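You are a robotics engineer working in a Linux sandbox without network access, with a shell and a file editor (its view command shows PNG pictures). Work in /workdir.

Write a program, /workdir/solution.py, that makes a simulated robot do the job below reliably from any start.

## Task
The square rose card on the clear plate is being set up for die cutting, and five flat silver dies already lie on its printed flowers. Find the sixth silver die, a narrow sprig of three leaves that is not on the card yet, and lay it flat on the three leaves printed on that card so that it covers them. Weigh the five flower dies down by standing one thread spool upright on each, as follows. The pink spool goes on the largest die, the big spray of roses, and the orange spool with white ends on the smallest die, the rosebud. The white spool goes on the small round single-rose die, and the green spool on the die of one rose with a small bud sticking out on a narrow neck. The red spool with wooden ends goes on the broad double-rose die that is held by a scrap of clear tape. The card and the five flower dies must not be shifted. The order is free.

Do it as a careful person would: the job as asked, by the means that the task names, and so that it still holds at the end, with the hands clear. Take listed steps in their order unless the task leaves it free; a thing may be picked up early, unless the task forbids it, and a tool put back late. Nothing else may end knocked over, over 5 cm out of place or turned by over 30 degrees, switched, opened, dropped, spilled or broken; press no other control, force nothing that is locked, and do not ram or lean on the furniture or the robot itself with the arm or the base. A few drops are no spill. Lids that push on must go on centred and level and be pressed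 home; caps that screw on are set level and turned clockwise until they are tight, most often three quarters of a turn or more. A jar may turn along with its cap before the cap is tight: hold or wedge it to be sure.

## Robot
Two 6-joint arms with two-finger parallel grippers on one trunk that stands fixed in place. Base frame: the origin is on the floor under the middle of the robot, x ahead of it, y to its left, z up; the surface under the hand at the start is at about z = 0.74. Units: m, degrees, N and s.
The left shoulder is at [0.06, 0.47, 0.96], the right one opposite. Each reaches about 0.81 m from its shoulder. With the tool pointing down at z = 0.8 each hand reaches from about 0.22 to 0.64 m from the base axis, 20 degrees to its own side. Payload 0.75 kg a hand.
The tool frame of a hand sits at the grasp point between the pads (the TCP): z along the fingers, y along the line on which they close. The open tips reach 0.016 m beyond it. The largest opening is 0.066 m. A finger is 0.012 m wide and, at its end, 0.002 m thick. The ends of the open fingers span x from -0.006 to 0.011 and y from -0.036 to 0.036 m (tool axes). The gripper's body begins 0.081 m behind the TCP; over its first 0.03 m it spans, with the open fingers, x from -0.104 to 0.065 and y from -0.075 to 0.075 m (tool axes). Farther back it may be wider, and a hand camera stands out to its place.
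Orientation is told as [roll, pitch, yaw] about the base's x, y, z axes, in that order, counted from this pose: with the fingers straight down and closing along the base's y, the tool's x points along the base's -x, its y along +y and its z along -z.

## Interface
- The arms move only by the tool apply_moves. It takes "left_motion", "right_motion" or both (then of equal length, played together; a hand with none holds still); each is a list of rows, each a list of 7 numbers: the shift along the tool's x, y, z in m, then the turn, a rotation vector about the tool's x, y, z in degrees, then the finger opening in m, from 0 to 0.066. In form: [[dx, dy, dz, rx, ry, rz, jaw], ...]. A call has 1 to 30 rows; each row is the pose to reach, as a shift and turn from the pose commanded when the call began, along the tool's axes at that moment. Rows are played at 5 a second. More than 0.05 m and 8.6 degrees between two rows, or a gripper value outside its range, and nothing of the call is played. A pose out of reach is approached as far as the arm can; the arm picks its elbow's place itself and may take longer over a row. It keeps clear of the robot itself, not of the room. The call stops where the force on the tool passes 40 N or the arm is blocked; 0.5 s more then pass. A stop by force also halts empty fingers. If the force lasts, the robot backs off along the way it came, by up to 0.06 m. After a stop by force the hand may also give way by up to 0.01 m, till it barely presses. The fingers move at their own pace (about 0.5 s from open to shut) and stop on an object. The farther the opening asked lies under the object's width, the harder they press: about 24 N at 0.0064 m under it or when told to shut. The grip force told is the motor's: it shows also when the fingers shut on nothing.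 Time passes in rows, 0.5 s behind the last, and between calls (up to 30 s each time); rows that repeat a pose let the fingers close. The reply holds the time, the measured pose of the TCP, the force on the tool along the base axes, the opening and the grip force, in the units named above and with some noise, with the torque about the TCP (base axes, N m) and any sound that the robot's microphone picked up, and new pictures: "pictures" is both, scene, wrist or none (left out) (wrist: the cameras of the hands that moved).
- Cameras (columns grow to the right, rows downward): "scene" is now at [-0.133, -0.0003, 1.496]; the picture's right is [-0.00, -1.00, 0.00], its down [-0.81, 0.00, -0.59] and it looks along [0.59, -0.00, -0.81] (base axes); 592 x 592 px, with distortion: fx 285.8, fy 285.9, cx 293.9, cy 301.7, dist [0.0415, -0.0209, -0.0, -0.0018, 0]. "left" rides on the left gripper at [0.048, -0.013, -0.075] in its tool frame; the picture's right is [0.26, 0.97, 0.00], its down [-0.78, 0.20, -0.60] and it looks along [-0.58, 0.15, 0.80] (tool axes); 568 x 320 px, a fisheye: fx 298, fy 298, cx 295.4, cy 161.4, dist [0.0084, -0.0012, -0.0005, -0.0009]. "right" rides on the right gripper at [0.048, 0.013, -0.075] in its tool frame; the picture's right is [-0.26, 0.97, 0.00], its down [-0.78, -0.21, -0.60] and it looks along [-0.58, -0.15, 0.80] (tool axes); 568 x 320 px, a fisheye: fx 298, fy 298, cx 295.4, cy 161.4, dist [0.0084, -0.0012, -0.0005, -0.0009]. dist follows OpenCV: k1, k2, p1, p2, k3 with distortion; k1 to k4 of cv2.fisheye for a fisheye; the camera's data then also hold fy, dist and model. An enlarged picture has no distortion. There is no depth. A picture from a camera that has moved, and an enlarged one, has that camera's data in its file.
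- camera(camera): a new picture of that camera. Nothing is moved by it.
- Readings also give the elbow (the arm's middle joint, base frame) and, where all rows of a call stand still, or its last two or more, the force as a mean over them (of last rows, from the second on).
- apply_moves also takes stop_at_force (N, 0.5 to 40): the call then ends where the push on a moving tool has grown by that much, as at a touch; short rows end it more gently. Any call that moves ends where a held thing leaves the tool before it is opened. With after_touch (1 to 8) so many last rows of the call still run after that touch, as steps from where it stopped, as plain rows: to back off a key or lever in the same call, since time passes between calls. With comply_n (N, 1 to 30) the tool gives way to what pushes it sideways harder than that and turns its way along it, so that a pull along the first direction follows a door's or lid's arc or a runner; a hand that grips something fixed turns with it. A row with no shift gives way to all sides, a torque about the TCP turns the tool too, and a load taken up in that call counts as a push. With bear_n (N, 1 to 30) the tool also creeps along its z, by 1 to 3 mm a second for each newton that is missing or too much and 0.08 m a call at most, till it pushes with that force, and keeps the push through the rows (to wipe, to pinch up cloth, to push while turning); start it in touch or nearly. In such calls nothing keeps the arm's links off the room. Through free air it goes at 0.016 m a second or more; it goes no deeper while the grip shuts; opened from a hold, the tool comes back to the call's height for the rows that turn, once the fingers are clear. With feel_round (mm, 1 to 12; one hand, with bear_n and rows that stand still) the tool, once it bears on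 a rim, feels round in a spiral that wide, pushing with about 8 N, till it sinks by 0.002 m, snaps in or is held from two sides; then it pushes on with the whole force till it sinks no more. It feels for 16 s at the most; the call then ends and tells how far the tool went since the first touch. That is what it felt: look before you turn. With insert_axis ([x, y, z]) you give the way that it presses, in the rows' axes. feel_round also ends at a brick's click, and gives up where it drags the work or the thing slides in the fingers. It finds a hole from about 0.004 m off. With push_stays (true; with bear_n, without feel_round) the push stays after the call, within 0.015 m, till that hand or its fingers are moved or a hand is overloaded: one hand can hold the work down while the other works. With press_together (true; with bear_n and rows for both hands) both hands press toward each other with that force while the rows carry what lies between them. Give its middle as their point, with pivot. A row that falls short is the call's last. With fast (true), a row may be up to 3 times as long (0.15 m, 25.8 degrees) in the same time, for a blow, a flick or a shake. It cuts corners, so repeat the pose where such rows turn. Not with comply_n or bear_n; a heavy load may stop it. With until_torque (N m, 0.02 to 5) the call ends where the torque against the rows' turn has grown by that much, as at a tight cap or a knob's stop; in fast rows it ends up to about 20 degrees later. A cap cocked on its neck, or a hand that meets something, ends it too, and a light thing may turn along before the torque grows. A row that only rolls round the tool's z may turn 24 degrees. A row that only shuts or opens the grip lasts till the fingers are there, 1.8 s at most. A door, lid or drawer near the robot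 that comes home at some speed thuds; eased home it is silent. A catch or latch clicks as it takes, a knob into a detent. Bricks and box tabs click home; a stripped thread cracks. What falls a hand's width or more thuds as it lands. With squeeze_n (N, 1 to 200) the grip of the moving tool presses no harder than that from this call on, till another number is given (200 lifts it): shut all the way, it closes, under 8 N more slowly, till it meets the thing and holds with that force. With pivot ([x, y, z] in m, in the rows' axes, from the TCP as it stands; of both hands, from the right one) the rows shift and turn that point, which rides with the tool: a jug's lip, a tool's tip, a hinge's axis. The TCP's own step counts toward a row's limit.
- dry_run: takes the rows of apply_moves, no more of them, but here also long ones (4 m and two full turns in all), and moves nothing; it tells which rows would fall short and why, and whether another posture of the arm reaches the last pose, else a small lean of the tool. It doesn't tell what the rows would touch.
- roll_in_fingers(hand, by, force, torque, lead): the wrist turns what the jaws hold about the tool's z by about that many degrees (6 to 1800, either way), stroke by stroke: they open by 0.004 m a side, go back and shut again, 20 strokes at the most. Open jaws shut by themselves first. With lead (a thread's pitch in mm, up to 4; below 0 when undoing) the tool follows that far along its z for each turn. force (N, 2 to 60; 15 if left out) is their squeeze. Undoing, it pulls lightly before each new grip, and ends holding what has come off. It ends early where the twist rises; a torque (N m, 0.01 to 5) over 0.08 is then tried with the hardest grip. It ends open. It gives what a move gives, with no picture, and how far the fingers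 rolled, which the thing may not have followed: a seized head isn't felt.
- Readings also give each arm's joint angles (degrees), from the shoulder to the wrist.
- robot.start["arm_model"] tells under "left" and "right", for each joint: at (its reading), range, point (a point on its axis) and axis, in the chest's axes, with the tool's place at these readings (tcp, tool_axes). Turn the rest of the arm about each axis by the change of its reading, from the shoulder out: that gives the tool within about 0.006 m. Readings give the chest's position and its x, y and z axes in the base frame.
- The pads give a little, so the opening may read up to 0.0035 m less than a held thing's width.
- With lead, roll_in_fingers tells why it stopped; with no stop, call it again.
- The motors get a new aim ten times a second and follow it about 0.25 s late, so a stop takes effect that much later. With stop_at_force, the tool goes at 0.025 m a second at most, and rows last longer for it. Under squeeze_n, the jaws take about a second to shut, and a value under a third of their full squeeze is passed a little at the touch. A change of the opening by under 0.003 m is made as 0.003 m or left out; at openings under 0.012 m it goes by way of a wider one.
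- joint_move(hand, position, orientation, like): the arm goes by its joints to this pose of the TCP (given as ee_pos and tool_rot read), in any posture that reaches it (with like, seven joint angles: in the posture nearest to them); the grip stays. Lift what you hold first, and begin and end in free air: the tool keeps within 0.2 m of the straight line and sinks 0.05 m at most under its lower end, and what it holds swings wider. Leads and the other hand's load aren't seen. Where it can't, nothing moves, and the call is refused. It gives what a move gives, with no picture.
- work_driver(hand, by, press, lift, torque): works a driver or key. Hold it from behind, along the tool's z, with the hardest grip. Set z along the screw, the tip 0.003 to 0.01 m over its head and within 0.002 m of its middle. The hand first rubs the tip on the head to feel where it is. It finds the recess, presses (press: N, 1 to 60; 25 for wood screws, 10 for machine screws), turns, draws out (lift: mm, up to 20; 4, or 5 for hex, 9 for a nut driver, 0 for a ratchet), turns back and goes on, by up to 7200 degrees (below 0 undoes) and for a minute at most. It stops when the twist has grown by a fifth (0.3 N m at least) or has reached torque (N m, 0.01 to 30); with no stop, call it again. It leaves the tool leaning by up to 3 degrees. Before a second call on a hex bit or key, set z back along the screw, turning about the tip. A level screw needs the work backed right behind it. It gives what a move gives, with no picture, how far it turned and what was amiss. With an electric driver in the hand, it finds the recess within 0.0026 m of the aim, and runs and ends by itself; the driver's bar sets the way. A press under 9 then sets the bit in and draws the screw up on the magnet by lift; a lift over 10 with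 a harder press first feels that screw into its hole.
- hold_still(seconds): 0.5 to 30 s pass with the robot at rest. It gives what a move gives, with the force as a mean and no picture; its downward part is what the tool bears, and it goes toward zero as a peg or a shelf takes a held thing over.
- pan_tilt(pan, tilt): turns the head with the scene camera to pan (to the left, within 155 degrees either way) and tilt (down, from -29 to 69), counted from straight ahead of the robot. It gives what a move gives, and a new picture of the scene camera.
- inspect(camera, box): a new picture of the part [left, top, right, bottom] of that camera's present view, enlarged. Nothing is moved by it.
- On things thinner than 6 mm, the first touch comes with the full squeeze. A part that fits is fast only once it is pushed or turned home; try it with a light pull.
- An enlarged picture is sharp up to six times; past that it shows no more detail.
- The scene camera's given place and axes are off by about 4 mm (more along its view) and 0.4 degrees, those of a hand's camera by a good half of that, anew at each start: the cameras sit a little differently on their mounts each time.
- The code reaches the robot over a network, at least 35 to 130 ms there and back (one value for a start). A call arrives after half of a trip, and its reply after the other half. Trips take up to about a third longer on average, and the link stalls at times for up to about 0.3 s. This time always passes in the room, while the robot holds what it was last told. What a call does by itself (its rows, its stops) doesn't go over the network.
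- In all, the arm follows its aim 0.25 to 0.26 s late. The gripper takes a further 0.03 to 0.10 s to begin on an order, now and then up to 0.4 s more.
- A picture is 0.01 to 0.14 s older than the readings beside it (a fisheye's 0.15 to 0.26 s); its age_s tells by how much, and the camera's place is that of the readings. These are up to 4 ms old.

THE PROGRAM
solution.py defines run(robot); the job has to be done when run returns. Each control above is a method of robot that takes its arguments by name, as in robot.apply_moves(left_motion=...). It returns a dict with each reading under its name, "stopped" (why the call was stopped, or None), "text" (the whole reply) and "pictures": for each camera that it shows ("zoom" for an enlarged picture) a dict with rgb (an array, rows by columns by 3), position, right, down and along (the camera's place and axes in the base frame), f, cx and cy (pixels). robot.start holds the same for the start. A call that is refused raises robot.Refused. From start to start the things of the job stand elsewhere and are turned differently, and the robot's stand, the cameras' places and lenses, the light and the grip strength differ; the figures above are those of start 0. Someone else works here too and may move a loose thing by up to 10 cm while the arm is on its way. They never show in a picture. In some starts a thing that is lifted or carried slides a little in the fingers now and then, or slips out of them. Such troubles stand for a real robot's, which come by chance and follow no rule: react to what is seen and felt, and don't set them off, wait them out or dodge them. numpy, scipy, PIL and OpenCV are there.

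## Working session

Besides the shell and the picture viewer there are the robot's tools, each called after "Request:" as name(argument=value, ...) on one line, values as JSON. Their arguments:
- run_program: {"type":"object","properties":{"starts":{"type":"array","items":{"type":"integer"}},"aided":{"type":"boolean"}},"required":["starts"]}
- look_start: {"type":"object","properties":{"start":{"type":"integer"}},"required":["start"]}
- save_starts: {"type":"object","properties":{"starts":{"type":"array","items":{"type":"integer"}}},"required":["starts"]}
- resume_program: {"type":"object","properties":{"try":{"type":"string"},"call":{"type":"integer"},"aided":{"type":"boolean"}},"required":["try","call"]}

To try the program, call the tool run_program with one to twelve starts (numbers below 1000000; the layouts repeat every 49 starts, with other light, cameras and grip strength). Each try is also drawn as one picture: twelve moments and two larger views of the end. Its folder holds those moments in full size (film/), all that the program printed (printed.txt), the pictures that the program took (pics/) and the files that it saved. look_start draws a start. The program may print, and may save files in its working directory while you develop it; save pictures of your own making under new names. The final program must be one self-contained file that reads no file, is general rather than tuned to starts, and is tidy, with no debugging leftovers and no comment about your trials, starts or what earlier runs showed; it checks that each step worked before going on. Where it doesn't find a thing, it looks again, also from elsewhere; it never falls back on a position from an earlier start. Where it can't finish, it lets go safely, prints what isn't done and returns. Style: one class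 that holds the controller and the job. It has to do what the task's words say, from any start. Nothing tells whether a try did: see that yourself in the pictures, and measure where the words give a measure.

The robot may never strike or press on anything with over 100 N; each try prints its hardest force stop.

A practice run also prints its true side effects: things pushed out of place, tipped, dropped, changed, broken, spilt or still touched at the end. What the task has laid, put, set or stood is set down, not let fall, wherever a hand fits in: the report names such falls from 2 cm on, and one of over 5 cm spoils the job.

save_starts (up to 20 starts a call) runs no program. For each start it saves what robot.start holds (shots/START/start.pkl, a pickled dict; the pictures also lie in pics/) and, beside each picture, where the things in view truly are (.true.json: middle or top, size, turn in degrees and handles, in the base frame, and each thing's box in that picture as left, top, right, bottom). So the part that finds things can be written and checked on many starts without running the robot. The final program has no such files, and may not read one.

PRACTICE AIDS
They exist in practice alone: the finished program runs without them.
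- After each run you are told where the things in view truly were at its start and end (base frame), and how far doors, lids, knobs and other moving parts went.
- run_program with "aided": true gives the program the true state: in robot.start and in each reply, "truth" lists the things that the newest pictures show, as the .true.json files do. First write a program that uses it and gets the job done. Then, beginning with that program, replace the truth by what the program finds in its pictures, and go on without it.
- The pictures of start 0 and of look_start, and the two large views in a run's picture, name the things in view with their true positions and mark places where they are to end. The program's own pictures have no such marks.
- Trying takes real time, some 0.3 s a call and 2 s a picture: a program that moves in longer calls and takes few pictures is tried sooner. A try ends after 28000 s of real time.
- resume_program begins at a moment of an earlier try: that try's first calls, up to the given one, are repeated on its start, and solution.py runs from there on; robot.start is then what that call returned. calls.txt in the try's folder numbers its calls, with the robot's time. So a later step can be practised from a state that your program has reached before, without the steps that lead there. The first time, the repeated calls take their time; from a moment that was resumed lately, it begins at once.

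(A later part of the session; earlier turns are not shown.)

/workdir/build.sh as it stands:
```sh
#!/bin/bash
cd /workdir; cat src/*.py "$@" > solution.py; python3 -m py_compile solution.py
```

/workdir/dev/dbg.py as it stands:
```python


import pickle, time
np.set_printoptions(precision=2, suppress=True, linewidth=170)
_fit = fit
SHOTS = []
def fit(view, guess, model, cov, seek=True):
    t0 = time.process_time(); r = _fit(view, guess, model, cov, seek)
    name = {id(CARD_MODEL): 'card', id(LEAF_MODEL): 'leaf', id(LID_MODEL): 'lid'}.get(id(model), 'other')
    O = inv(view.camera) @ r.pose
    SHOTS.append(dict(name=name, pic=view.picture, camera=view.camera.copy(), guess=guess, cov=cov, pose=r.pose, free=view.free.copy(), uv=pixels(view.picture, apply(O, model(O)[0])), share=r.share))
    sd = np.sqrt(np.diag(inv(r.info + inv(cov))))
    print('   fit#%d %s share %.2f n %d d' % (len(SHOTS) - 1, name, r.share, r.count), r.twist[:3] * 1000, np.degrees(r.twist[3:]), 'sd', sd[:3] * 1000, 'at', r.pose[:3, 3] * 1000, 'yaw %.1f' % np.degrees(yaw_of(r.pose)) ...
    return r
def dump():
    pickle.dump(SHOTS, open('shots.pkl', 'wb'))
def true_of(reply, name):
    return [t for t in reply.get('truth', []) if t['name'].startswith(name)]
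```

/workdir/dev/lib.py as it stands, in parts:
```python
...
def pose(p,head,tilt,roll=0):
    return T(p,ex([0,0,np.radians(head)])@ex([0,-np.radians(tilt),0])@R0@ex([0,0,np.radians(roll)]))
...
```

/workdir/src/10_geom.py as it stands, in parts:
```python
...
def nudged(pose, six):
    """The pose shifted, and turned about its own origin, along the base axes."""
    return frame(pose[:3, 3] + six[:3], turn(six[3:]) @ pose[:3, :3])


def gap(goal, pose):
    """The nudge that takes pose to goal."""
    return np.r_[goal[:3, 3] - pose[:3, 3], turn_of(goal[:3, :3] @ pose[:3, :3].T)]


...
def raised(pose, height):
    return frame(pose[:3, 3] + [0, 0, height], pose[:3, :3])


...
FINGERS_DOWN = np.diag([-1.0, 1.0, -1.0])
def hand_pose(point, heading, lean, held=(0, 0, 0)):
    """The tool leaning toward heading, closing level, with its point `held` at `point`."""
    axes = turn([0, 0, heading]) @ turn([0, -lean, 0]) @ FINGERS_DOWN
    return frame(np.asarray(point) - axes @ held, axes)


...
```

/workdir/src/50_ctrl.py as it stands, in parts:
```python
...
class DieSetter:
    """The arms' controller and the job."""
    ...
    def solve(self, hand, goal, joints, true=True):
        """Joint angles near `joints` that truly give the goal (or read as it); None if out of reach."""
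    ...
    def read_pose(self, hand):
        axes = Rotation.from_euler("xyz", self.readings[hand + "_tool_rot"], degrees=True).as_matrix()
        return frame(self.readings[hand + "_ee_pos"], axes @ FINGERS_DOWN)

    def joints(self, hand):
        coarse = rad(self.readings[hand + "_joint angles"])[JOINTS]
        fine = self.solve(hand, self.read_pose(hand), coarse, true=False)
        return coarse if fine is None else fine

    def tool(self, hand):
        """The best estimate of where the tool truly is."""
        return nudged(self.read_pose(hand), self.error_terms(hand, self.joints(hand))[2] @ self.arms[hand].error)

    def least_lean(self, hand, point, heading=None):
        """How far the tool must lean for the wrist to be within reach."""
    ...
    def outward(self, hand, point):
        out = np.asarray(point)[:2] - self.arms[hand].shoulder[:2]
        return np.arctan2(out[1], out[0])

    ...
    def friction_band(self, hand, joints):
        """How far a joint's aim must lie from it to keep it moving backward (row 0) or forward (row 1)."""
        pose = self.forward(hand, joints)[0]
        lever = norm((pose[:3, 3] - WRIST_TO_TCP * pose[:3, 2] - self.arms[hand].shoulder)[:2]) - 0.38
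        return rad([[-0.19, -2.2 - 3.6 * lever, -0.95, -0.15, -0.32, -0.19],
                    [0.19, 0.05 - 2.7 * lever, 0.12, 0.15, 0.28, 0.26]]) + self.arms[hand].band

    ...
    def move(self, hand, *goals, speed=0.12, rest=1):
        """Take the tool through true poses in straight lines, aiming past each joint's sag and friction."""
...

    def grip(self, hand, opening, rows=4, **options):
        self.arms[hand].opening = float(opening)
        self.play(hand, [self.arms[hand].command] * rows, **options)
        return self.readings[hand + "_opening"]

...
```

Request:
run_program(starts=[0])

```text
start 0: the program ran to its end; ended at 69 s after 40 calls; force stops 0; side effects: none; picture: runs/010_start0/film.png
truly, at the start (base frame, m): leaf trio die middle [0.521, -0.251, 0.837], turned -90.0 degrees; leaves printed on the pink topper top [0.525, -0.056, 0.746], turned -92.0 degrees; thread spool middle [0.334, 0.247, 0.762], turned 1.0 degrees; rose spray die middle [0.47, 0.021, 0.746], turned -92.0 degrees; thread spool middle [0.329, -0.163, 0.762], turned -43.0 degrees; rose and bud die middle [0.444, -0.038, 0.746], turned -92.0 degrees; thread spool middle [0.329, 0.17, 0.762], turned 46.0 degrees; double rose die middle [0.528, 0.043, 0.746], turned -92.0 degrees; thread spool middle [0.403, 0.25, 0.762], turned 99.0 degrees; single rose die middle [0.54, -0.014, 0.746], turned -92.0 degrees; thread spool middle [0.296, -0.067, 0.762], turned 156.0 degrees; rosebud die middle [0.492, -0.048, 0.746], turned -92.0 degrees; bead jar lid middle [0.52, -0.25, 0.829], turned -90.0 degrees; lamp head middle [0.627, 0.163, 1.196], turned to -0.0 degrees (shut 0.0, open 60.0); bead jar middle [0.52, -0.25, 0.786], turned -90.0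 degrees; brown non-stick liner middle [0.474, 0.034, 0.74], turned -90.0 degrees
truly, at the end (base frame, m): leaf trio die middle [0.521, -0.251, 0.837], turned -90.0 degrees; leaves printed on the pink topper top [0.525, -0.056, 0.746], turned -92.0 degrees; thread spool middle [0.334, 0.247, 0.762], turned 1.0 degrees; rose spray die middle [0.47, 0.021, 0.746], turned -92.0 degrees; thread spool middle [0.329, -0.163, 0.762], turned -43.0 degrees; rose and bud die middle [0.444, -0.038, 0.746], turned -92.0 degrees; thread spool middle [0.329, 0.17, 0.762], turned 46.0 degrees; double rose die middle [0.528, 0.043, 0.746], turned -92.0 degrees; thread spool middle [0.403, 0.25, 0.762], turned 99.0 degrees; single rose die middle [0.54, -0.014, 0.746], turned -92.0 degrees; thread spool middle [0.296, -0.067, 0.762], turned 156.0 degrees; rosebud die middle [0.492, -0.048, 0.746], turned -92.0 degrees; brown non-stick liner middle [0.474, 0.034, 0.74], turned -90.0 degrees; scored cutting plate middle [0.468, 0.001, 0.744], turned -91.0 degrees; pink rose topper card middle [0.489, 0.001, 0.746], turned -92.0 degrees; pink silicone mat middle [0.508, 0.012, 0.741], turned -90.0 degrees
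truly, parts that move: lamp head turns from 0 (shut) to 60 (open) degrees: -0 at the start, -0 to -0 on the way, -0 at the end
 0.23 -0.15  0.    0.24] c-q [ 0.18  0.66  0.36 -0.3  -0.32  0.5 ]
down dt 1.2 miss [-0.9  2.4 -9.6] 
   dq [-0.01  1.01  0.23 -0.15  0.    0.24] err [-0.09  1.05 -0.06 -0.04  0.35  0.13] c-q [ 0.09  0.7   0.06 -0.19  0.03  0.39]
down dt 2.4 miss [-2.7  0.  -8.3] 
   dq [-0.09  2.34  1.55 -0.04 -2.55  0.14] err [ 0.19  0.86  0.04  0.06  0.03 -0.02] c-q [ 0.    0.52  0.16 -0.09 -0.28  0.24]
down dt 1.8 miss [-0.8  0.6 -8.1] 
   dq [ 0.19  0.86  0.03  0.06  0.04 -0.02] err [ 0.04  0.81  0.1  -0.07 -0.27 -0.03] c-q [0.23 0.46 0.22 0.08 0.01 0.21]
up dt 2.0 miss [ -2.1   2.  -10.6] 
   dq [ 0.04 -1.05 -2.44 -0.06  4.13 -0.04] err [ 0.01  0.78  0.63  0.05 -0.27  0.2 ] c-q [ 0.2  -1.95 -0.32 -0.1   0.01  0.01]
up dt 1.7 miss [-0.5  2.2 -7.5] 
   dq [ 0.01  0.78  0.62  0.05 -0.27  0.2 ] err [-0.07  0.69  0.2  -0.14  0.06 -0.23] c-q [ 0.13  0.34  0.32  0.01 -0.26  0.03]
small dt 1.8 miss [ -3.4   2.6 -12.1] 
   dq [-0.31  1.15 -0.64 -0.12  0.43 -0.47] err [ 0.02  0.69  1.06  0.19 -0.43 -0.23] c-q [-0.17  0.33  0.12  0.04 -0.15 -0.42]
small dt 2.0 miss [-2.5  2.  -8.2] 
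   dq [ 0.02  0.69  1.06  0.19 -0.43 -0.23] err [ 0.1   0.6   0.47 -0.13  0.07 -0.16] c-q [-0.07  0.25  0.59  0.02 -0.25 -0.35]
small dt 1.8 miss [-2.1 -0.4 -1.2] 
   dq [-0.12  0.09  1.39 -0.12 -0.34 -0.38] err [0.15 0.07 0.1  0.12 0.16 0.02] c-q [-0.04 -0.28  0.22 -0.03 -0.16 -0.17]
small dt 1.1 miss [ 0.1  0.4 -1.1] 
   dq [0.15 0.07 0.1  0.12 0.16 0.02] err [-0.04  0.11  0.01  0.    0.02  0.06] c-q [ 0.15 -0.24  0.13  0.15  0.29 -0.11]
small dt 1.2 miss [-1.6  2.3 -6.8] 
   dq [ 0.27  0.14 -0.05 -0.01  0.04  0.37] err [-0.01  0.14  1.06 -0.09 -0.66  0.22] c-q [ 0.18 -0.21  0.11  0.07 -0.38  0.48]
small dt 1.8 miss [-0.7  1.4 -1.3] 
   dq [-0.01  0.14  1.05 -0.09 -0.66  0.22] err [-0.01  0.15 -0.03 -0.09  0.43  0.21] c-q [ 0.17 -0.2   0.09 -0.24  0.1   0.47]
small dt 1.2 miss [ 0.6  0.1 -2.4] 
   dq [-0.01  0.26  0.16 -0.09  0.12  0.21] err [-0.05  0.23  0.05 -0.01 -0.25  0.15] c-q [ 0.12 -0.12  0.17 -0.16  0.03  0.41]
small dt 1.1 miss [-0.7 -0.4 -3.3] 
   dq [-0.05  0.23  0.05 -0.01 -0.25  0.15] err [ 0.08  0.25  0.2   0.   -0.31  0.08] c-q [-0.11 -0.1   0.32 -0.15 -0.63  0.34]
small dt 1.2 miss [-3.4  2.9 -7.9] 
   dq [ 0.    0.4  -0.07  0.01 -0.19  0.  ] err [-0.01  0.37  0.84  0.19  0.02 -0.36] c-q [-0.11  0.02 -0.11  0.04 -0.3  -0.02]
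small dt 1.8 miss [-2.   1.8 -4.8] 
   dq [-0.01  0.37  0.83  0.19  0.03 -0.36] err [0.01 0.3  0.36 0.04 0.17 0.  ] c-q [-0.1  -0.05  0.49  0.19 -0.13 -0.19]
```

```bash
cd /workdir; head -50 runs/010_start0/printed.txt; python3 - <<'E'
import pickle,numpy as np
np.set_printoptions(precision=2,suppress=True,linewidth=200)
L=pickle.load(open('runs/010_start0/mv.pkl','rb'))
print(np.degrees(L[0][3]),np.degrees(L[-1][3]))
E
cat dev/e3.py; cat dev/e2.py
```

```text
view dt 2.7 miss [-3.9 -3.5 -9.8] 
   dq [ -2.25  29.33 -16.09  -0.26 -16.78 -47.13] err [ 0.1   0.45  1.03 -0.12  0.17  0.13] c-q [-0.09  0.1   0.08  0.03 -0.15 -0.06]
view dt 1.2 miss [-1.2 -0.9 -6.4] 
   dq [ 0.1   0.45  1.03 -0.12  0.17  0.13] err [-0.02  0.48  0.35  0.14 -0.11  0.06] c-q [ 0.17  0.13  0.47 -0.01  0.17  0.32]
view dt 1.2 miss [ 0.1 -1.5 -6.2] 
   dq [-0.02  0.48  0.35  0.14 -0.11  0.06] err [-0.13  0.5   0.29  0.04 -0.15 -0.03] c-q [ 0.04  0.15  0.41  0.19 -0.47  0.23]
down dt 2.0 miss [-3.3 -1.7 -9.7] 
   dq [-0.13  2.45  4.59  0.03 -6.4  -0.01] err [ 0.25  0.9   0.22 -0.33  0.34 -0.04] c-q [ 0.06  0.55  0.35 -0.18  0.01  0.19]
down dt 1.3 miss [-0.3 -0.9 -7.4] 
   dq [ 0.25  0.9   0.22 -0.33  0.34 -0.04] err [-0.05  0.65  0.27  0.02 -0.38  0.15] c-q [ 0.14  0.3   0.39 -0.13 -0.1  -0.04]
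down dt 2.4 miss [-5.1 -1.2 -9.7] 
   dq [-0.05  1.94  1.88  0.02 -3.28  0.16] err [ 0.25  0.7   0.59  0.2   0.03 -0.32] c-q [ 0.06  0.35  0.71  0.08 -0.29 -0.06]
down dt 1.8 miss [-0.5 -2.  -7.7] 
   dq [ 0.25  0.7   0.59  0.2   0.03 -0.32] err [-0.08  0.68  0.27 -0.06 -0.2  -0.06] c-q [ 0.11  0.33  0.39  0.09  0.08 -0.25]
up dt 1.9 miss [ -3.3  -2.1 -10.8] 
   dq [-0.08 -1.19 -2.28 -0.05  4.2  -0.07] err [ 0.13  0.51  1.15 -0.06 -0.62  0.25] c-q [-0.06 -2.22  0.2  -0.21 -0.34  0.06]
up dt 1.8 miss [-2.2 -3.3 -8.1] 
   dq [ 0.13  0.51  1.15 -0.06 -0.62  0.25] err [-0.08  0.49  0.64  0.06  0.1   0.1 ] c-q [ 0.11  0.15  0.76 -0.09 -0.22  0.36]
small dt 1.8 miss [ -2.4  -1.8 -10.5] 
   dq [-0.32  0.96 -0.19  0.07  0.47 -0.14] err [ 0.12  0.68  0.78 -0.17 -0.42  0.27] c-q [-0.07  0.33 -0.17 -0.02 -0.14  0.08]
small dt 1.8 miss [-1.5 -3.  -8.4] 
   dq [ 0.12  0.68  0.78 -0.17 -0.42  0.27] err [-0.04  0.67  0.38 -0.15  0.19  0.21] c-q [ 0.15  0.32  0.5  -0.3  -0.13  0.47]
small dt 1.8 miss [ -1.3  -3.  -11.3] 
   dq [ 0.18  1.19 -0.57 -0.17  0.62  0.42] err [-0.1   0.83  0.65 -0.02 -0.24 -0.19] c-q [ 0.09  0.47 -0.3  -0.17  0.04  0.07]
small dt 1.8 miss [-2.5 -2.1 -9.2] 
   dq [-0.1   0.83  0.65 -0.02 -0.24 -0.19] err [ 0.05  0.78  0.32 -0.02  0.23 -0.14] c-q [-0.14  0.42  0.44 -0.19 -0.09 -0.33]
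small dt 1.7 miss [-2.3 -2.5 -4. ] 
   dq [ 0.07  0.13  1.51 -0.02 -0.3  -0.12] err [-0.01  0.17  0.44  0.04  0.32  0.18] c-q [ 0.18 -0.19  0.57 -0.15  0.   -0.01]
small dt 1.2 miss [-0.1 -1.4 -3.6] 
   dq [-0.01  0.17  0.44  0.04  0.32  0.18] err [-0.02  0.13  0.46 -0.19 -0.35 -0.07] c-q [ 0.15 -0.22  0.59 -0.04 -0.07  0.19]
small dt 1.2 miss [-0.3 -2.9 -4.7] 
   dq [-0.02  0.24  0.66 -0.19 -0.65 -0.07] err [-0.12  0.22  0.5  -0.18 -0.07  0.13] c-q [ 0.04 -0.14  0.62 -0.33 -0.39 -0.06]
small dt 1.2 miss [-2.8 -0.9 -3.5] 
   dq [-0.12  0.22  0.5  -0.18 -0.07  0.13] err [ 0.22  0.19  0.31 -0.17  0.24  0.07] c-q [ 0.03 -0.16  0.43 -0.32 -0.08  0.32]
small dt 1.1 miss [ 0.5  0.1 -3.6] 
   dq [ 0.14  0.35  0.03 -0.16  0.37 -0.02] err [-0.    0.4  -0.02 -0.08 -0.24 -0.28] c-q [ 0.19  0.04  0.1  -0.23  0.04  0.04]
small dt 1.2 miss [-0.4 -0.8 -5. ] 
   dq [-0.    0.4  -0.02 -0.08 -0.24 -0.28] err [ 0.01  0.34  0.36 -0.09 -0.36  0.13] c-q [ 0.19 -0.02  0.46 -0.24 -0.68 -0.06]
view dt 3.4 miss [ -1.6   2.  -12.6] 
   dq [ 22.24  55.35 -57.83  -0.93   1.54 -22.75] err [-0.12  0.91  0.75  0.29 -0.35 -0.27] c-q [ 0.07  0.57 -0.2   0.14 -0.07 -0.46]
view dt 1.2 miss [ -1.6   1.8 -11.2] 
   dq [-0.12  0.91  0.75  0.29 -0.35 -0.27] err [-0.03  0.83  0.63  0.07 -0.23 -0.04] c-q [-0.22  0.49  0.75  0.22 -0.55 -0.23]
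view dt 1.2 miss [-1.9  0.6 -7.9] 
   dq [-0.03  0.83  0.63  0.07 -0.23 -0.04] err [ 0.12  0.82  0.03 -0.04  0.29  0.03] c-q [-0.09  0.47  0.15  0.11 -0.03 -0.16]
down dt 1.9 miss [ -1.2   2.3 -10.7] 
   dq [ 0.12  2.77  4.33 -0.04 -5.96  0.05] err [-0.01  1.01  0.23 -0.15  0.    0.24] c-q [ 0.18  0.66  0.36 -0.3  -0.32  0.5 ]
down dt 1.2 miss [-0.9  2.4 -9.6] 
   dq [-0.01  1.01  0.23 -0.15  0.    0.24] err [-0.09  1.05 -0.06 -0.04  0.35  0.13] c-q [ 0.09  0.7   0.06 -0.19  0.03  0.39]
down dt 2.4 miss [-2.7  0.  -8.3] 
   dq [-0.09  2.34  1.55 -0.04 -2.55  0.14] err [ 0.19  0.86  0.04  0.06  0.03 -0.02] c-q [ 0.    0.52  0.16 -0.09 -0.28  0.24]
[48.05 37.37 59.82 -0.04 78.36  3.  ] [47.9  39.11 63.84 -0.2  73.39  2.92]
def run(robot):
    b=Bot(robot); np.set_printoptions(precision=2,suppress=True,linewidth=160)
    try:
        pr=np.array(truth(robot,'leaves printed on the pink topper')[0]['top']); card=pr+[-0.036,0.057,0]; jar=pr+[-0.004,-0.195,0.091]
        b.jm('left',pose([0.3,0.40,1.05],-10,0))
        b.jm('right',pose([0.3,-0.42,1.05],10,0))
        sc=robot.start['pictures']['scene']
        b.snap('scene',boxat(sc,card+[-0.07,0.02,0],105),tag='wide')
        b.snap('scene',boxat(sc,card,49),tag='card')
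        b.snap('scene',boxat(sc,jar,49),tag='jar')
        for h in ('right','left'):
            sg=1 if h=='right' else -1
            b.jm(h,pose(card+[-0.12,-sg*0.12,0.2],sg*40,10))
            for d,hd,dt in [([-0.07,-0.07,0.12],45,0),([-0.16,-0.12,0.10],40,0),([-0.16,-0.12,0.10],40,25),([-0.16,0.03,0.10],0,10),([-0.02,-0.02,0.09],40,0),([-0.02,-0.02,0.085],40,0),([-0.02,-0.02,0.095],40,0),([0.0,-0.12,0.16],85,0),([0.0,-0.2,0.16],90,20),([-0.10,-0.1,0.2],45,-10),([-0.07,-0.07,0.12],45,0)]:
                p=card+np.array(d)*[1,sg,1]
                b.go(h,pose(p,sg*hd,mintilt(h,p)+dt),hold=2)
                b.snap(h,tag='cardview')
            if h=='right':
                b.go(h,pose(card+[-0.12,-sg*0.12,0.2],sg*40,10))
                for d,t in [([-0.05,-0.03,0.07],0),([-0.03,-0.02,0.055],10),([0.0,0.0,0.06],0)]:
                    p=jar+d
                    b.go(h,pose(p,30,max(t,mintilt(h,p))),hold=2)
                    q=b.snap(h,tag='jarview'); b.snap(h,boxat(q,jar,100),tag='jarzoom')
                b.go(h,pose(jar+[-0.05,-0.03,0.12],30,10))
            b.go(h,pose([0.45,-sg*0.15,1.0],0,45))
            for j in (0.066,0.05,0.036,0.028,0.02,0.012,0.0):
                b.go(h,b.cmd[h],jaw=j,hold=5); b.snap(h,tag='jaw')
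            b.go(h,b.cmd[h],jaw=0.066,hold=3)
            b.jm(h,pose([0.3,-sg*0.42,1.05],sg*10,0))
    finally: b.save()
def run(robot):
    b=Bot(robot); np.set_printoptions(precision=2,suppress=True,linewidth=160)
    try:
        pr=np.array(truth(robot,'leaves printed on the pink topper')[0]['top']); card=pr+[-0.036,0.057,0]; jar=pr+[-0.004,-0.195,0.091]
        b.jm('left',pose([0.3,0.40,1.05],-10,0))
        b.jm('right',pose([0.3,-0.42,1.05],10,0))
        sc=robot.start['pictures']['scene']
        b.snap('scene',boxat(sc,card+[-0.07,0.02,0],105),tag='wide')
        b.snap('scene',boxat(sc,card,49),tag='card')
        b.snap('scene',boxat(sc,jar,49),tag='jar')
        for h in ('right','left'):
            sg=1 if h=='right' else -1
            b.jm(h,pose(card+[-0.12,-sg*0.12,0.2],sg*40,10))
            for d,dh,dt in [([-0.07,-0.07,0.12],0,0),([-0.07,-0.07,0.07],25,0),([-0.07,-0.07,0.07],-25,0),([-0.01,-0.02,0.08],0,0),([-0.01,-0.02,0.05],0,10),([-0.1,-0.02,0.08],-30,0),([0.0,-0.12,0.08],40,0)]:
                p=card+np.array(d)*[1,sg,1]
                b.go(h,pose(p,radial(h,p)+sg*dh,mintilt(h,p)+dt),hold=2)
                b.snap(h,tag='cardview')
            b.go(h,pose(card+[-0.12,-sg*0.12,0.2],sg*40,10))
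            if h=='right':
                for d,t in [([-0.05,-0.03,0.06],0),([-0.04,-0.025,0.03],20),([0.0,0.0,0.05],0)]:
                    p=jar+d
                    b.go(h,pose(p,30,max(t,mintilt(h,p))),hold=2)
                    q=b.snap(h,tag='jarview'); b.snap(h,boxat(q,jar,110),tag='jarzoom')
                b.go(h,pose(jar+[-0.05,-0.03,0.12],30,10))
            b.jm(h,pose([0.3,-sg*0.42,1.05],sg*10,0))
    finally: b.save()
```

```bash
cd /workdir; cat dev/e1.py; ls runs/005_start0 runs/006_start0; head -60 runs/006_start0/printed.txt | cut -c1-200; cat runs/010_start0/calls.txt | head -20 | cut -c1-200
```

```text
def run(robot):
    b=Bot(robot); np.set_printoptions(precision=2,suppress=True,linewidth=160)
    try:
        b.jm('left',pose([0.3,0.33,1.05],0,0))
        b.jm('right',pose([0.42,-0.12,0.95],40,20))
        h='right'; k=b.kin[h]
        def rep(tag):
            qc,e=k.ik(b.cmd[h],b.q(h)); qm,e2=k.ik(b.meas(h),b.q(h))
            print(tag,'t',b.last['t'],'qc',np.degrees(qc),'qc-q',np.degrees(qc-qm),'q-qm',np.degrees(b.q(h)-qm),'dp',1000*(b.cmd[h][:3,3]-b.meas(h)[:3,3]))
        G=pose([0.47,-0.05,0.85],45,25)
        b.go(h,G); rep('a')
        for i in range(3):
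            b.last=robot.hold_still(seconds=1); rep('hold')
        q0,_=k.ik(G,b.q(h))
        sc=robot.start['pictures']['scene']
        b.snap('scene',[245,220,400,340]); b.snap(h)
        for j in range(6):
            for d in [1,2,3,2,1,0,-1,-2,-3,0]:
                q=q0.copy(); q[j]+=np.radians(d)
                b.go(h,k.fk(q),hold=1); rep(f'j{j} {d}')
                if abs(d)==3 or d==0: b.snap(h,tag=f'j{j} {d}')
    finally: b.save()
runs/005_start0:
calls.txt
film
film.png
pics
printed.txt
solution.py

runs/006_start0:
calls.txt
film
film.png
log.pkl
pics
printed.txt
solution.py
a t 4.6 qc [45.8  37.99 77.41 -0.53 39.65  1.09] qc-q [ 0.31 -0.28 -0.7  -0.2  -0.71  0.16] q-qm [ 0.02  0.02  0.09  0.02 -0.06 -0.03] dp [2.7 6.7 8.2]
hold t 6.2 qc [45.8  37.99 77.41 -0.53 39.65  1.09] qc-q [ 0.27 -0.54 -0.42 -0.17 -0.64  0.1 ] q-qm [-0.03 -0.04  0.07  0.06 -0.09 -0.1 ] dp [2.1 5.5 9. ]
hold t 7.7 qc [45.8  37.99 77.41 -0.53 39.65  1.09] qc-q [ 0.26 -0.52 -0.47 -0.16 -0.41  0.08] q-qm [-0.04  0.08 -0.08  0.07  0.04 -0.11] dp [1.8 5.1 8.8]
hold t 9.3 qc [45.8  37.99 77.41 -0.53 39.65  1.09] qc-q [ 0.25 -0.58 -0.34 -0.16 -0.48  0.07] q-qm [-0.05  0.03  0.05  0.07 -0.03 -0.12] dp [1.6 4.8 8.7]
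j0 1 t 10.4 qc [46.8  37.99 77.41 -0.53 39.65  1.09] qc-q [ 0.23 -0.58 -0.35 -0.21 -0.37  0.18] q-qm [ 0.03  0.02 -0.05 -0.08 -0.02  0.09] dp [1.51 4.39 8.6 ]
j0 2 t 11.3 qc [47.8  37.99 77.41 -0.53 39.65  1.09] qc-q [ 0.25 -0.59 -0.36  0.01  0.05 -0.06] q-qm [-0.05  0.01  0.03  0.14  0.   -0.15] dp [0.09 3.95 8.2 ]
j0 3 t 12.3 qc [48.8  37.99 77.41 -0.53 39.65  1.09] qc-q [ 0.2  -0.58 -0.39 -0.02 -0.13  0.01] q-qm [-0.    0.03  0.    0.01  0.02 -0.08] dp [0.96 4.08 8.5 ]
j0 2 t 13.3 qc [47.8  37.99 77.41 -0.53 39.65  1.09] qc-q [-0.08 -0.6  -0.39 -0.   -0.11  0.2 ] q-qm [ 0.02  0.   -0.1   0.02  0.04  0.  ] dp [3.09 2.15 8.7 ]
j0 1 t 14.3 qc [46.8  37.99 77.41 -0.53 39.65  1.09] qc-q [-0.02 -0.66 -0.24 -0.45 -0.3   0.51] q-qm [-0.02 -0.05  0.05 -0.02 -0.05  0.02] dp [3.31 1.79 8.6 ]
j0 0 t 15.2 qc [45.8  37.99 77.41 -0.53 39.65  1.09] qc-q [-0.15 -0.7  -0.26  0.19 -0.24 -0.02] q-qm [ 0.05  0.01  0.03  0.02  0.01 -0.01] dp [3.3 1.8 9.1]
j0 -1 t 16.3 qc [44.8  37.99 77.41 -0.53 39.65  1.09] qc-q [-0.03 -0.66 -0.33 -0.29 -0.2   0.37] q-qm [-0.03  0.04 -0.04  0.04  0.05 -0.03] dp [3.37 1.98 9.1 ]
j0 -2 t 17.2 qc [43.8  37.99 77.41 -0.53 39.65  1.09] qc-q [-0.21 -0.78 -0.12  0.23 -0.29 -0.1 ] q-qm [-0.01 -0.08  0.07 -0.04 -0.04  0.01] dp [3.41 1.04 9.2 ]
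j0 -3 t 18.2 qc [42.8  37.99 77.41 -0.53 39.65  1.09] qc-q [-0.07 -0.77 -0.12 -0.42 -0.3   0.44] q-qm [ 0.04 -0.07  0.07 -0.09 -0.05  0.15] dp [3.42 0.97 9.1 ]
j0 0 t 19.4 qc [45.8  37.99 77.41 -0.53 39.65  1.09] qc-q [ 0.2  -0.76 -0.14  0.07 -0.    0.03] q-qm [ 0.   -0.05  0.05  0.   -0.05 -0.06] dp [-0.   3.2  8.6]
j1 1 t 20.4 qc [45.8  38.99 77.41 -0.53 39.65  1.09] qc-q [ 0.14 -0.31 -0.18  0.1  -0.01 -0.05] q-qm [ 0.04 -0.01  0.01  0.03 -0.06  0.05] dp [-0.    2.36  4.27]
j1 2 t 21.4 qc [45.8  39.99 77.41 -0.53 39.65  1.09] qc-q [ 0.08 -0.24 -0.22  0.12  0.06 -0.13] q-qm [-0.02 -0.03  0.07  0.05  0.01 -0.02] dp [0.37 1.89 3.68]
j1 3 t 22.4 qc [45.8  40.99 77.41 -0.53 39.65  1.09] qc-q [ 0.01 -0.5  -0.21  0.12 -0.29 -0.2 ] q-qm [ 0.01  0.01  0.08  0.05 -0.04  0.  ] dp [2.13 2.7  6.63]
j1 2 t 23.5 qc [45.8  39.99 77.41 -0.53 39.65  1.09] qc-q [ 0.01 -1.51 -0.22  0.07 -0.07 -0.06] q-qm [ 0.01 -0.    0.07  0.   -0.02  0.04] dp [ 3.37  3.89 16.68]
j1 1 t 24.4 qc [45.8  38.99 77.41 -0.53 39.65  1.09] qc-q [ 0.01 -2.5  -0.22  0.07 -0.08 -0.06] q-qm [ 0.01  0.01  0.07 -0.1  -0.03  0.04] dp [ 4.9   5.46 26.77]
j1 0 t 25.4 qc [45.8  37.99 77.41 -0.53 39.65  1.09] qc-q [-0.03 -2.81 -0.32  0.26 -0.17 -0.24] q-qm [-0.03 -0.01 -0.03  0.09  0.08 -0.04] dp [ 5.7  6.3 30.8]
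j1 -1 t 26.5 qc [45.8  36.99 77.41 -0.53 39.65  1.09] qc-q [-0.04 -2.8  -0.29  0.29 -0.11 -0.27] q-qm [-0.04  0.    0.    0.02  0.04 -0.06] dp [ 5.08  5.61 30.56]
j1 -2 t 27.4 qc [45.8  35.99 77.41 -0.53 39.65  1.09] qc-q [ 0.01 -2.94 -0.34 -0.14 -0.42  0.01] q-qm [ 0.01  0.06 -0.05 -0.11  0.03  0.12] dp [ 6.13  6.   32.85]
j1 -3 t 28.4 qc [45.8  34.99 77.41 -0.53 39.65  1.09] qc-q [ 0.02 -3.17 -0.19 -0.12 -0.44  0.01] q-qm [ 0.02 -0.06  0.   -0.09 -0.09  0.12] dp [ 5.45  5.45 34.37]
j1 0 t 29.6 qc [45.8  37.99 77.41 -0.53 39.65  1.09] qc-q [-0.02 -0.5  -0.17 -0.1  -0.12 -0.03] q-qm [-0.01  0.    0.02 -0.07 -0.07  0.07] dp [1.9 1.4 6.4]
j2 1 t 30.6 qc [45.8  37.99 78.41 -0.53 39.65  1.09] qc-q [-0.03 -0.61  0.28  0.05 -0.17 -0.16] q-qm [-0.02 -0.    0.07  0.07 -0.12 -0.05] dp [0.29 0.09 4.75]
j2 2 t 31.6 qc [45.8  37.99 79.41 -0.53 39.65  1.09] qc-q [-0.03 -0.59  0.18  0.18 -0.09 -0.27] q-qm [-0.03  0.02  0.07  0.11 -0.14 -0.07] dp [0.31 0.49 4.99]
j2 3 t 32.6 qc [45.8  37.99 80.41 -0.53 39.65  1.09] qc-q [-0.01 -0.58  0.46  0.14 -0.38 -0.22] q-qm [-0.    0.03 -0.05  0.07  0.07 -0.02] dp [-0.24  0.13  3.53]
j2 2 t 33.6 qc [45.8  37.99 79.41 -0.53 39.65  1.09] qc-q [-0.01 -0.61 -0.51  0.15 -0.28 -0.23] q-qm [-0.   -0.   -0.02  0.07  0.07 -0.02] dp [3.41 3.89 9.49]
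j2 1 t 34.6 qc [45.8  37.99 78.41 -0.53 39.65  1.09] qc-q [-0.   -0.65 -0.51  0.16 -0.44 -0.23] q-qm [-0.   -0.04 -0.02  0.09  0.01 -0.02] dp [ 3.69  4.29 10.25]
j2 0 t 35.5 qc [45.8  37.99 77.41 -0.53 39.65  1.09] qc-q [ 0.02 -0.66 -0.43  0.02 -0.31 -0.1 ] q-qm [ 0.02  0.05  0.06 -0.05 -0.06  0.11] dp [3.1 3.5 9.8]
j2 -1 t 36.6 qc [45.8  37.99 76.41 -0.53 39.65  1.09] qc-q [ 0.01 -0.69 -0.15  0.04 -0.57 -0.11] q-qm [ 0.01  0.02  0.04 -0.03 -0.02  0.09] dp [2.53 2.94 8.85]
j2 -2 t 37.5 qc [45.8  37.99 75.41 -0.53 39.65  1.09] qc-q [ 0.01 -0.77 -0.33  0.06 -0.6  -0.11] q-qm [ 0.02 -0.06  0.06 -0.02 -0.05  0.09] dp [ 3.29  3.8  10.99]
j2 -3 t 38.5 qc [45.8  37.99 74.41 -0.53 39.65  1.09] qc-q [-0.01 -0.76 -0.65  0.1  -0.29 -0.16] q-qm [-0.01 -0.06  0.04 -0.07  0.06  0.04] dp [ 3.76  4.07 12.62]
j2 0 t 39.5 qc [45.8  37.99 77.41 -0.53 39.65  1.09] qc-q [ 0.   -0.71  0.17  0.2  -0.37 -0.24] q-qm [ 0.   -0.   -0.04  0.02 -0.02 -0.04] dp [0.8 1.5 6.7]
j3 1 t 40.5 qc [45.8  37.99 77.41  0.47 39.65  1.09] qc-q [-0.02 -0.75 -0.24  0.25  0.   -0.18] q-qm [-0.02 -0.04  0.05  0.08 -0.05 -0.07] dp [1.71 2.25 9.1 ]
j3 2 t 41.5 qc [45.8  37.99 77.41  1.47 39.65  1.09] qc-q [ 0.02 -0.72 -0.3   0.07  0.07 -0.05] q-qm [ 0.02 -0.02 -0.01 -0.1   0.02  0.05] dp [1.72 2.31 9.13]
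j3 3 t 42.5 qc [45.8  37.99 77.41  2.47 39.65  1.09] qc-q [-0.05 -0.78 -0.26  0.11  0.04 -0.2 ] q-qm [-0.05 -0.07  0.03  0.04 -0.01 -0.1 ] dp [2.15 1.89 9.5 ]
j3 2 t 43.5 qc [45.8  37.99 77.41  1.47 39.65  1.09] qc-q [ 0.01 -0.76 -0.27  0.17 -0.03 -0.05] q-qm [ 0.01  0.05  0.02 -0.1  -0.08  0.05] dp [1.82 2.51 9.43]
j3 1 t 44.5 qc [45.8  37.99 77.41  0.47 39.65  1.09] qc-q [ 0.06 -0.78 -0.25 -0.43 -0.04  0.42] q-qm [-0.04  0.02  0.04 -0.    0.01  0.02] dp [2.41 1.95 9.6 ]
j3 0 t 45.4 qc [45.8  37.99 77.41 -0.53 39.65  1.09] qc-q [ 0.09 -0.8  -0.22 -0.21 -0.08  0.42] q-qm [-0.01  0.01  0.08 -0.08 -0.03  0.12] dp [1.8 2.5 9.6]
j3 -1 t 46.5 qc [45.8  37.99 77.41 -1.53 39.65  1.09] qc-q [ 0.05 -0.85 -0.17 -0.19 -0.38 -0.03] q-qm [-0.05 -0.05  0.12  0.04 -0.13 -0.02] dp [ 2.61  2.86 10.34]
j3 -2 t 47.4 qc [45.8  37.99 77.41 -2.53 39.65  1.09] qc-q [ 0.07 -0.8  -0.24 -0.27 -0.35  0.2 ] q-qm [-0.03  0.    0.05 -0.04 -0.    0.01] dp [ 2.72  3.04 10.21]
j3 -3 t 48.4 qc [45.8  37.99 77.41 -3.53 39.65  1.09] qc-q [ 0.07 -0.83 -0.2  -0.71 -0.35  0.31] q-qm [-0.03 -0.02 -0.01  0.02  0.    0.02] dp [ 3.35  2.22 10.31]
j3 0 t 49.4 qc [45.8  37.99 77.41 -0.53 39.65  1.09] qc-q [ 0.07 -0.81 -0.25  0.17 -0.45  0.01] q-qm [-0.03 -0.   -0.06  0.    0.    0.02] dp [ 2.3  3.9 10.4]
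j4 1 t 50.4 qc [45.8  37.99 77.41 -0.53 40.65  1.09] qc-q [ 0.07 -0.87 -0.15  0.16  0.11  0.02] q-qm [-0.03 -0.06  0.04 -0.01 -0.04  0.03] dp [0.81 2.31 9.56]
j4 2 t 51.4 qc [45.8  37.99 77.41 -0.53 41.65  1.09] qc-q [ 0.08 -0.86 -0.18  0.13  0.24  0.07] q-qm [ 0.08 -0.05  0.01 -0.05 -0.01  0.07] dp [0.59 2.2  9.47]
j4 3 t 52.4 qc [45.8  37.99 77.41 -0.53 42.65  1.09] qc-q [ 0.04 -0.87 -0.14  0.12  0.11  0.04] q-qm [ 0.04 -0.06  0.05 -0.05 -0.04  0.05] dp [1.07 2.07 9.43]
j4 2 t 53.4 qc [45.8  37.99 77.41 -0.53 41.65  1.09] qc-q [ 0.02 -0.86 -0.19 -0.25 -0.55  0.2 ] q-qm [ 0.02  0.04  0.   -0.02  0.    0.1 ] dp [ 3.49  3.   10.57]
j4 1 t 54.4 qc [45.8  37.99 77.41 -0.53 40.65  1.09] qc-q [ 0.02 -0.84 -0.25 -0.08 -0.4   0.08] q-qm [ 0.03  0.06 -0.06 -0.05  0.05 -0.02] dp [ 3.01  3.21 10.66]
j4 0 t 55.3 qc [45.8  37.99 77.41 -0.53 39.65  1.09] qc-q [ 0.02 -0.88 -0.13 -0.04 -0.29  0.04] q-qm [ 0.02  0.03  0.06 -0.01 -0.14 -0.05] dp [ 2.3  2.5 10.2]
j4 -1 t 56.4 qc [45.8  37.99 77.41 -0.53 38.65  1.09] qc-q [ 0.01 -0.87 -0.24 -0.   -0.19  0.  ] q-qm [ 0.01  0.04 -0.05  0.03  0.06 -0.09] dp [ 2.48  2.67 10.7 ]
j4 -2 t 57.3 qc [45.8  37.99 77.41 -0.53 37.65  1.09] qc-q [ 0.   -0.95 -0.08  0.02 -0.77 -0.02] q-qm [ 0.   -0.04  0.11  0.05 -0.12 -0.11] dp [ 3.23  3.43 11.45]
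j4 -3 t 58.3 qc [45.8  37.99 77.41 -0.53 36.65  1.09] qc-q [ 0.03 -0.89 -0.22 -0.02 -0.19  0.13] q-qm [ 0.03  0.01 -0.03 -0.1   0.07  0.13] dp [ 2.27  2.66 10.96]
j4 0 t 59.3 qc [45.8  37.99 77.41 -0.53 39.65  1.09] qc-q [ 0.   -0.91 -0.19  0.07 -0.1   0.03] q-qm [ 0.   -0.    0.   -0.    0.05  0.04] dp [ 2.1  2.4 10.6]
j5 1 t 60.3 qc [45.8  37.99 77.41 -0.53 39.65  2.09] qc-q [-0.05 -0.92 -0.16  0.21 -0.33 -0.22] q-qm [ 0.06 -0.01  0.03 -0.06  0.02  0.08] dp [ 2.6  2.7 10.8]
j5 2 t 61.3 qc [45.8  37.99 77.41 -0.53 39.65  3.09] qc-q [-0.06 -0.92 -0.18 -0.06 -0.29  0.25] q-qm [ 0.05 -0.01  0.01 -0.03 -0.04  0.05] dp [ 3.1  2.2 10.9]
j5 3 t 62.3 qc [45.8  37.99 77.41 -0.53 39.65  4.09] qc-q [-0.08 -0.94 -0.17 -0.04 -0.26  0.3 ] q-qm [ 0.02 -0.03  0.02  0.09 -0.01 -0.1 ] dp [ 3.21  2.   11.  ]
j5 2 t 63.3 qc [45.8  37.99 77.41 -0.53 39.65  3.09] qc-q [-0.09 -0.97 -0.15  0.07 -0.46 -0.53] q-qm [ 0.01 -0.07  0.04  0.1  -0.01 -0.12] dp [ 3.5  2.5 11.5]
j5 1 t 64.2 qc [45.8  37.99 77.41 -0.53 39.65  2.09] qc-q [-0.05 -0.99 -0.09  0.1  -0.21 -0.41] q-qm [ 0.05  0.01  0.1   0.03 -0.06 -0.  ] dp [ 2.4  2.1 11. ]
j5 0 t 65.2 qc [45.8  37.99 77.41 -0.53 39.65  1.09] qc-q [-0.05 -1.   -0.07 -0.1  -0.53 -0.07] q-qm [ 0.05  0.01  0.02 -0.07 -0.08  0.03] dp [ 3.4  2.4 11.4]
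1 2.6 s apply_moves
2 5.3 s apply_moves
3 6.5 s apply_moves
4 7.7 s apply_moves
5 9.7 s apply_moves
6 11.0 s apply_moves
7 13.4 s apply_moves
8 15.2 s apply_moves
9 17.1 s apply_moves
10 18.9 s apply_moves
11 20.7 s apply_moves
12 22.5 s apply_moves
13 24.3 s apply_moves
14 26.1 s apply_moves
15 27.8 s apply_moves
16 29.0 s apply_moves
17 30.2 s apply_moves
18 31.4 s apply_moves
19 32.5 s apply_moves
20 33.7 s apply_moves
```

```bash
cd /workdir; python3 - <<'E'
s=open('src/50_ctrl.py').read()
s=s.replace('''    def grip(self''','''    def swing(self, hand, pose):
        """Go by the joints through free air; this also makes the arm's aim known."""
        angles = Rotation.from_matrix(pose[:3, :3] @ FINGERS_DOWN).as_euler("xyz", degrees=True)
        self.readings = self.robot.joint_move(hand=hand, position=pose[:3, 3].tolist(), orientation=angles.tolist())
        self.arms[hand].command = pose

    def grip(self''')
open('src/50_ctrl.py','w').write(s)
E
cat > dev/e5.py <<'E'
def run(robot):
    j=DieSetter(robot); L=[]; R=np.random.default_rng(int(robot.start['left_ee_pos'][0]*1e4))
    def go(tag,h,G,n=1,**k):
        for i in range(n):
            q0=j.joints(h); want=j.solve(h,G,q0); t0=j.readings['t']; c0=j.solve(h,j.arms[h].command,q0,true=False)
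            j.move(h,G,**k); q=j.joints(h); c=j.solve(h,j.arms[h].command,q,true=False); e=gap(G,j.tool(h))
            L.append(dict(tag=tag,i=i,h=h,q0=q0,c0=c0,want=want,q=q,c=c,k=k,e=e,band=j.friction_band(h,q),P=j.read_pose(h),sh=j.arms[h].shoulder,dt=j.readings['t']-t0))
    j.swing('left',hand_pose([0.3,0.35,1.0],0,0)); j.swing('right',hand_pose([0.3,-0.35,1.0],0,0))
    for h,s in (('right',1),('left',-1)):
        for n in range(8):
            p=np.array([R.uniform(0.26,0.52),s*R.uniform(-0.28,0.05),R.uniform(0.92,0.95)])
            hd=j.outward(h,p)+R.uniform(-0.3,0.3); G=hand_pose(p,hd,j.least_lean(h,p-[0,0,0.06],hd)+R.uniform(0.03,0.2))
            try:
                go('far',h,G,1,speed=0.2)
                G=raised(G,-0.04); go('down',h,G,2,speed=R.choice([0.03,0.1]))
                for m in range(2):
                    G=nudged(G,np.r_[R.normal(0,0.002,3),0,0,0]); go('small',h,G,2,speed=R.choice([0.005,0.03]))
                go('up',h,raised(G,0.03),1,speed=0.05)
            except Trouble as t: print(t)
        j.move(h,hand_pose([0.3,-0.35*s,1.0],0,0),speed=0.2)
    pickle.dump(L,open('mv.pkl','wb'))
E
./build.sh dev/dbg.py dev/e5.py
```

```text
(no output)
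```

Request:
run_program(starts=[0,5], aided=true)

```text
start 0: the program ran to its end; ended at 239 s after 132 calls; force stops 0; side effects: none; picture: runs/011_start0/film.png
truly, at the start (base frame, m): leaf trio die middle [0.521, -0.251, 0.837], turned -90.0 degrees; leaves printed on the pink topper top [0.525, -0.056, 0.746], turned -92.0 degrees; thread spool middle [0.334, 0.247, 0.762], turned 1.0 degrees; rose spray die middle [0.47, 0.021, 0.746], turned -92.0 degrees; thread spool middle [0.329, -0.163, 0.762], turned -43.0 degrees; rose and bud die middle [0.444, -0.038, 0.746], turned -92.0 degrees; thread spool middle [0.329, 0.17, 0.762], turned 46.0 degrees; double rose die middle [0.528, 0.043, 0.746], turned -92.0 degrees; thread spool middle [0.403, 0.25, 0.762], turned 99.0 degrees; single rose die middle [0.54, -0.014, 0.746], turned -92.0 degrees; thread spool middle [0.296, -0.067, 0.762], turned 156.0 degrees; rosebud die middle [0.492, -0.048, 0.746], turned -92.0 degrees; bead jar lid middle [0.52, -0.25, 0.829], turned -90.0 degrees; lamp head middle [0.627, 0.163, 1.196], turned to -0.0 degrees (shut 0.0, open 60.0); bead jar middle [0.52, -0.25, 0.786], turned -90.0 degrees; brown non-stick liner middle [0.474, 0.034, 0.74], turned -90.0 degrees
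truly, at the end (base frame, m): leaf trio die middle [0.521, -0.251, 0.837], turned -90.0 degrees; leaves printed on the pink topper top [0.525, -0.056, 0.746], turned -92.0 degrees; thread spool middle [0.334, 0.247, 0.762], turned 1.0 degrees; rose spray die middle [0.47, 0.021, 0.746], turned -92.0 degrees; thread spool middle [0.329, -0.163, 0.762], turned -43.0 degrees; rose and bud die middle [0.444, -0.038, 0.746], turned -92.0 degrees; thread spool middle [0.329, 0.17, 0.762], turned 46.0 degrees; double rose die middle [0.528, 0.043, 0.746], turned -92.0 degrees; thread spool middle [0.403, 0.25, 0.762], turned 99.0 degrees; single rose die middle [0.54, -0.014, 0.746], turned -92.0 degrees; thread spool middle [0.296, -0.067, 0.762], turned 156.0 degrees; rosebud die middle [0.492, -0.048, 0.746], turned -92.0 degrees; frosted plastic shim middle [0.341, 0.424, 0.74], turned -52.0 degrees; bead jar lid middle [0.52, -0.25, 0.829], turned -90.0 degrees; bead jar middle [0.52, -0.25, 0.786], turned -90.0 degrees; clear grid ruler middle [0.585, 0.374, 0.741], turned 23.0 degrees
truly, parts that move: lamp head turns from 0 (shut) to 60 (open) degrees: -0 at the start, -0 to -0 on the way, -0 at the end; lamp switch turns from -9 (shut) to 9 (open) degrees: 9 at the start, 9 to 9 on the way, 9 at the end

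start 5: the program ran to its end; ended at 256 s after 132 calls; force stops 0; side effects: none; picture: runs/011_start5/film.png
truly, at the start (base frame, m): leaf trio die middle [0.521, -0.251, 0.837], turned -90.0 degrees; leaves printed on the pink topper top [0.525, -0.056, 0.746], turned -92.0 degrees; thread spool middle [0.296, 0.212, 0.762], turned -104.0 degrees; rose spray die middle [0.47, 0.021, 0.746], turned -92.0 degrees; thread spool middle [0.348, -0.177, 0.762], turned -91.0 degrees; rose and bud die middle [0.444, -0.038, 0.746], turned -92.0 degrees; thread spool middle [0.324, 0.148, 0.762], turned 138.0 degrees; double rose die middle [0.528, 0.043, 0.746], turned -92.0 degrees; thread spool middle [0.388, 0.229, 0.762], turned -52.0 degrees; single rose die middle [0.54, -0.014, 0.746], turned -92.0 degrees; thread spool middle [0.313, -0.041, 0.762], turned 102.0 degrees; rosebud die middle [0.492, -0.048, 0.746], turned -92.0 degrees; brown non-stick liner middle [0.474, 0.034, 0.74], turned -90.0 degrees; scored cutting plate middle [0.468, 0.001, 0.744], turned -91.0 degrees; lamp head middle [0.627, 0.163, 1.196], turned to -0.0 degrees (shut 0.0, open 60.0); pink rose topper card middle [0.489, 0.001, 0.746], turned -92.0 degrees
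truly, at the end (base frame, m): leaf trio die middle [0.521, -0.251, 0.837], turned -90.0 degrees; leaves printed on the pink topper top [0.525, -0.056, 0.746], turned -92.0 degrees; thread spool middle [0.296, 0.212, 0.762], turned -104.0 degrees; rose spray die middle [0.47, 0.021, 0.746], turned -92.0 degrees; thread spool middle [0.348, -0.177, 0.762], turned -91.0 degrees; rose and bud die middle [0.444, -0.038, 0.746], turned -92.0 degrees; thread spool middle [0.324, 0.148, 0.762], turned 138.0 degrees; double rose die middle [0.528, 0.043, 0.746], turned -92.0 degrees; thread spool middle [0.388, 0.229, 0.762], turned -52.0 degrees; single rose die middle [0.54, -0.014, 0.746], turned -92.0 degrees; thread spool middle [0.313, -0.041, 0.762], turned 102.0 degrees; rosebud die middle [0.492, -0.048, 0.746], turned -92.0 degrees; frosted plastic shim middle [0.34, 0.424, 0.74], turned -52.0 degrees; bead jar lid middle [0.52, -0.25, 0.829], turned -90.0 degrees; bead jar middle [0.52, -0.25, 0.786], turned -90.0 degrees; clear grid ruler middle [0.585, 0.374, 0.741], turned 23.0 degrees
truly, parts that move: lamp head turns from 0 (shut) to 60 (open) degrees: -0 at the start, -0 to -0 on the way, -0 at the end; lamp switch turns from -9 (shut) to 9 (open) degrees: 9 at the start, 9 to 9 on the way, 9 at the end
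```

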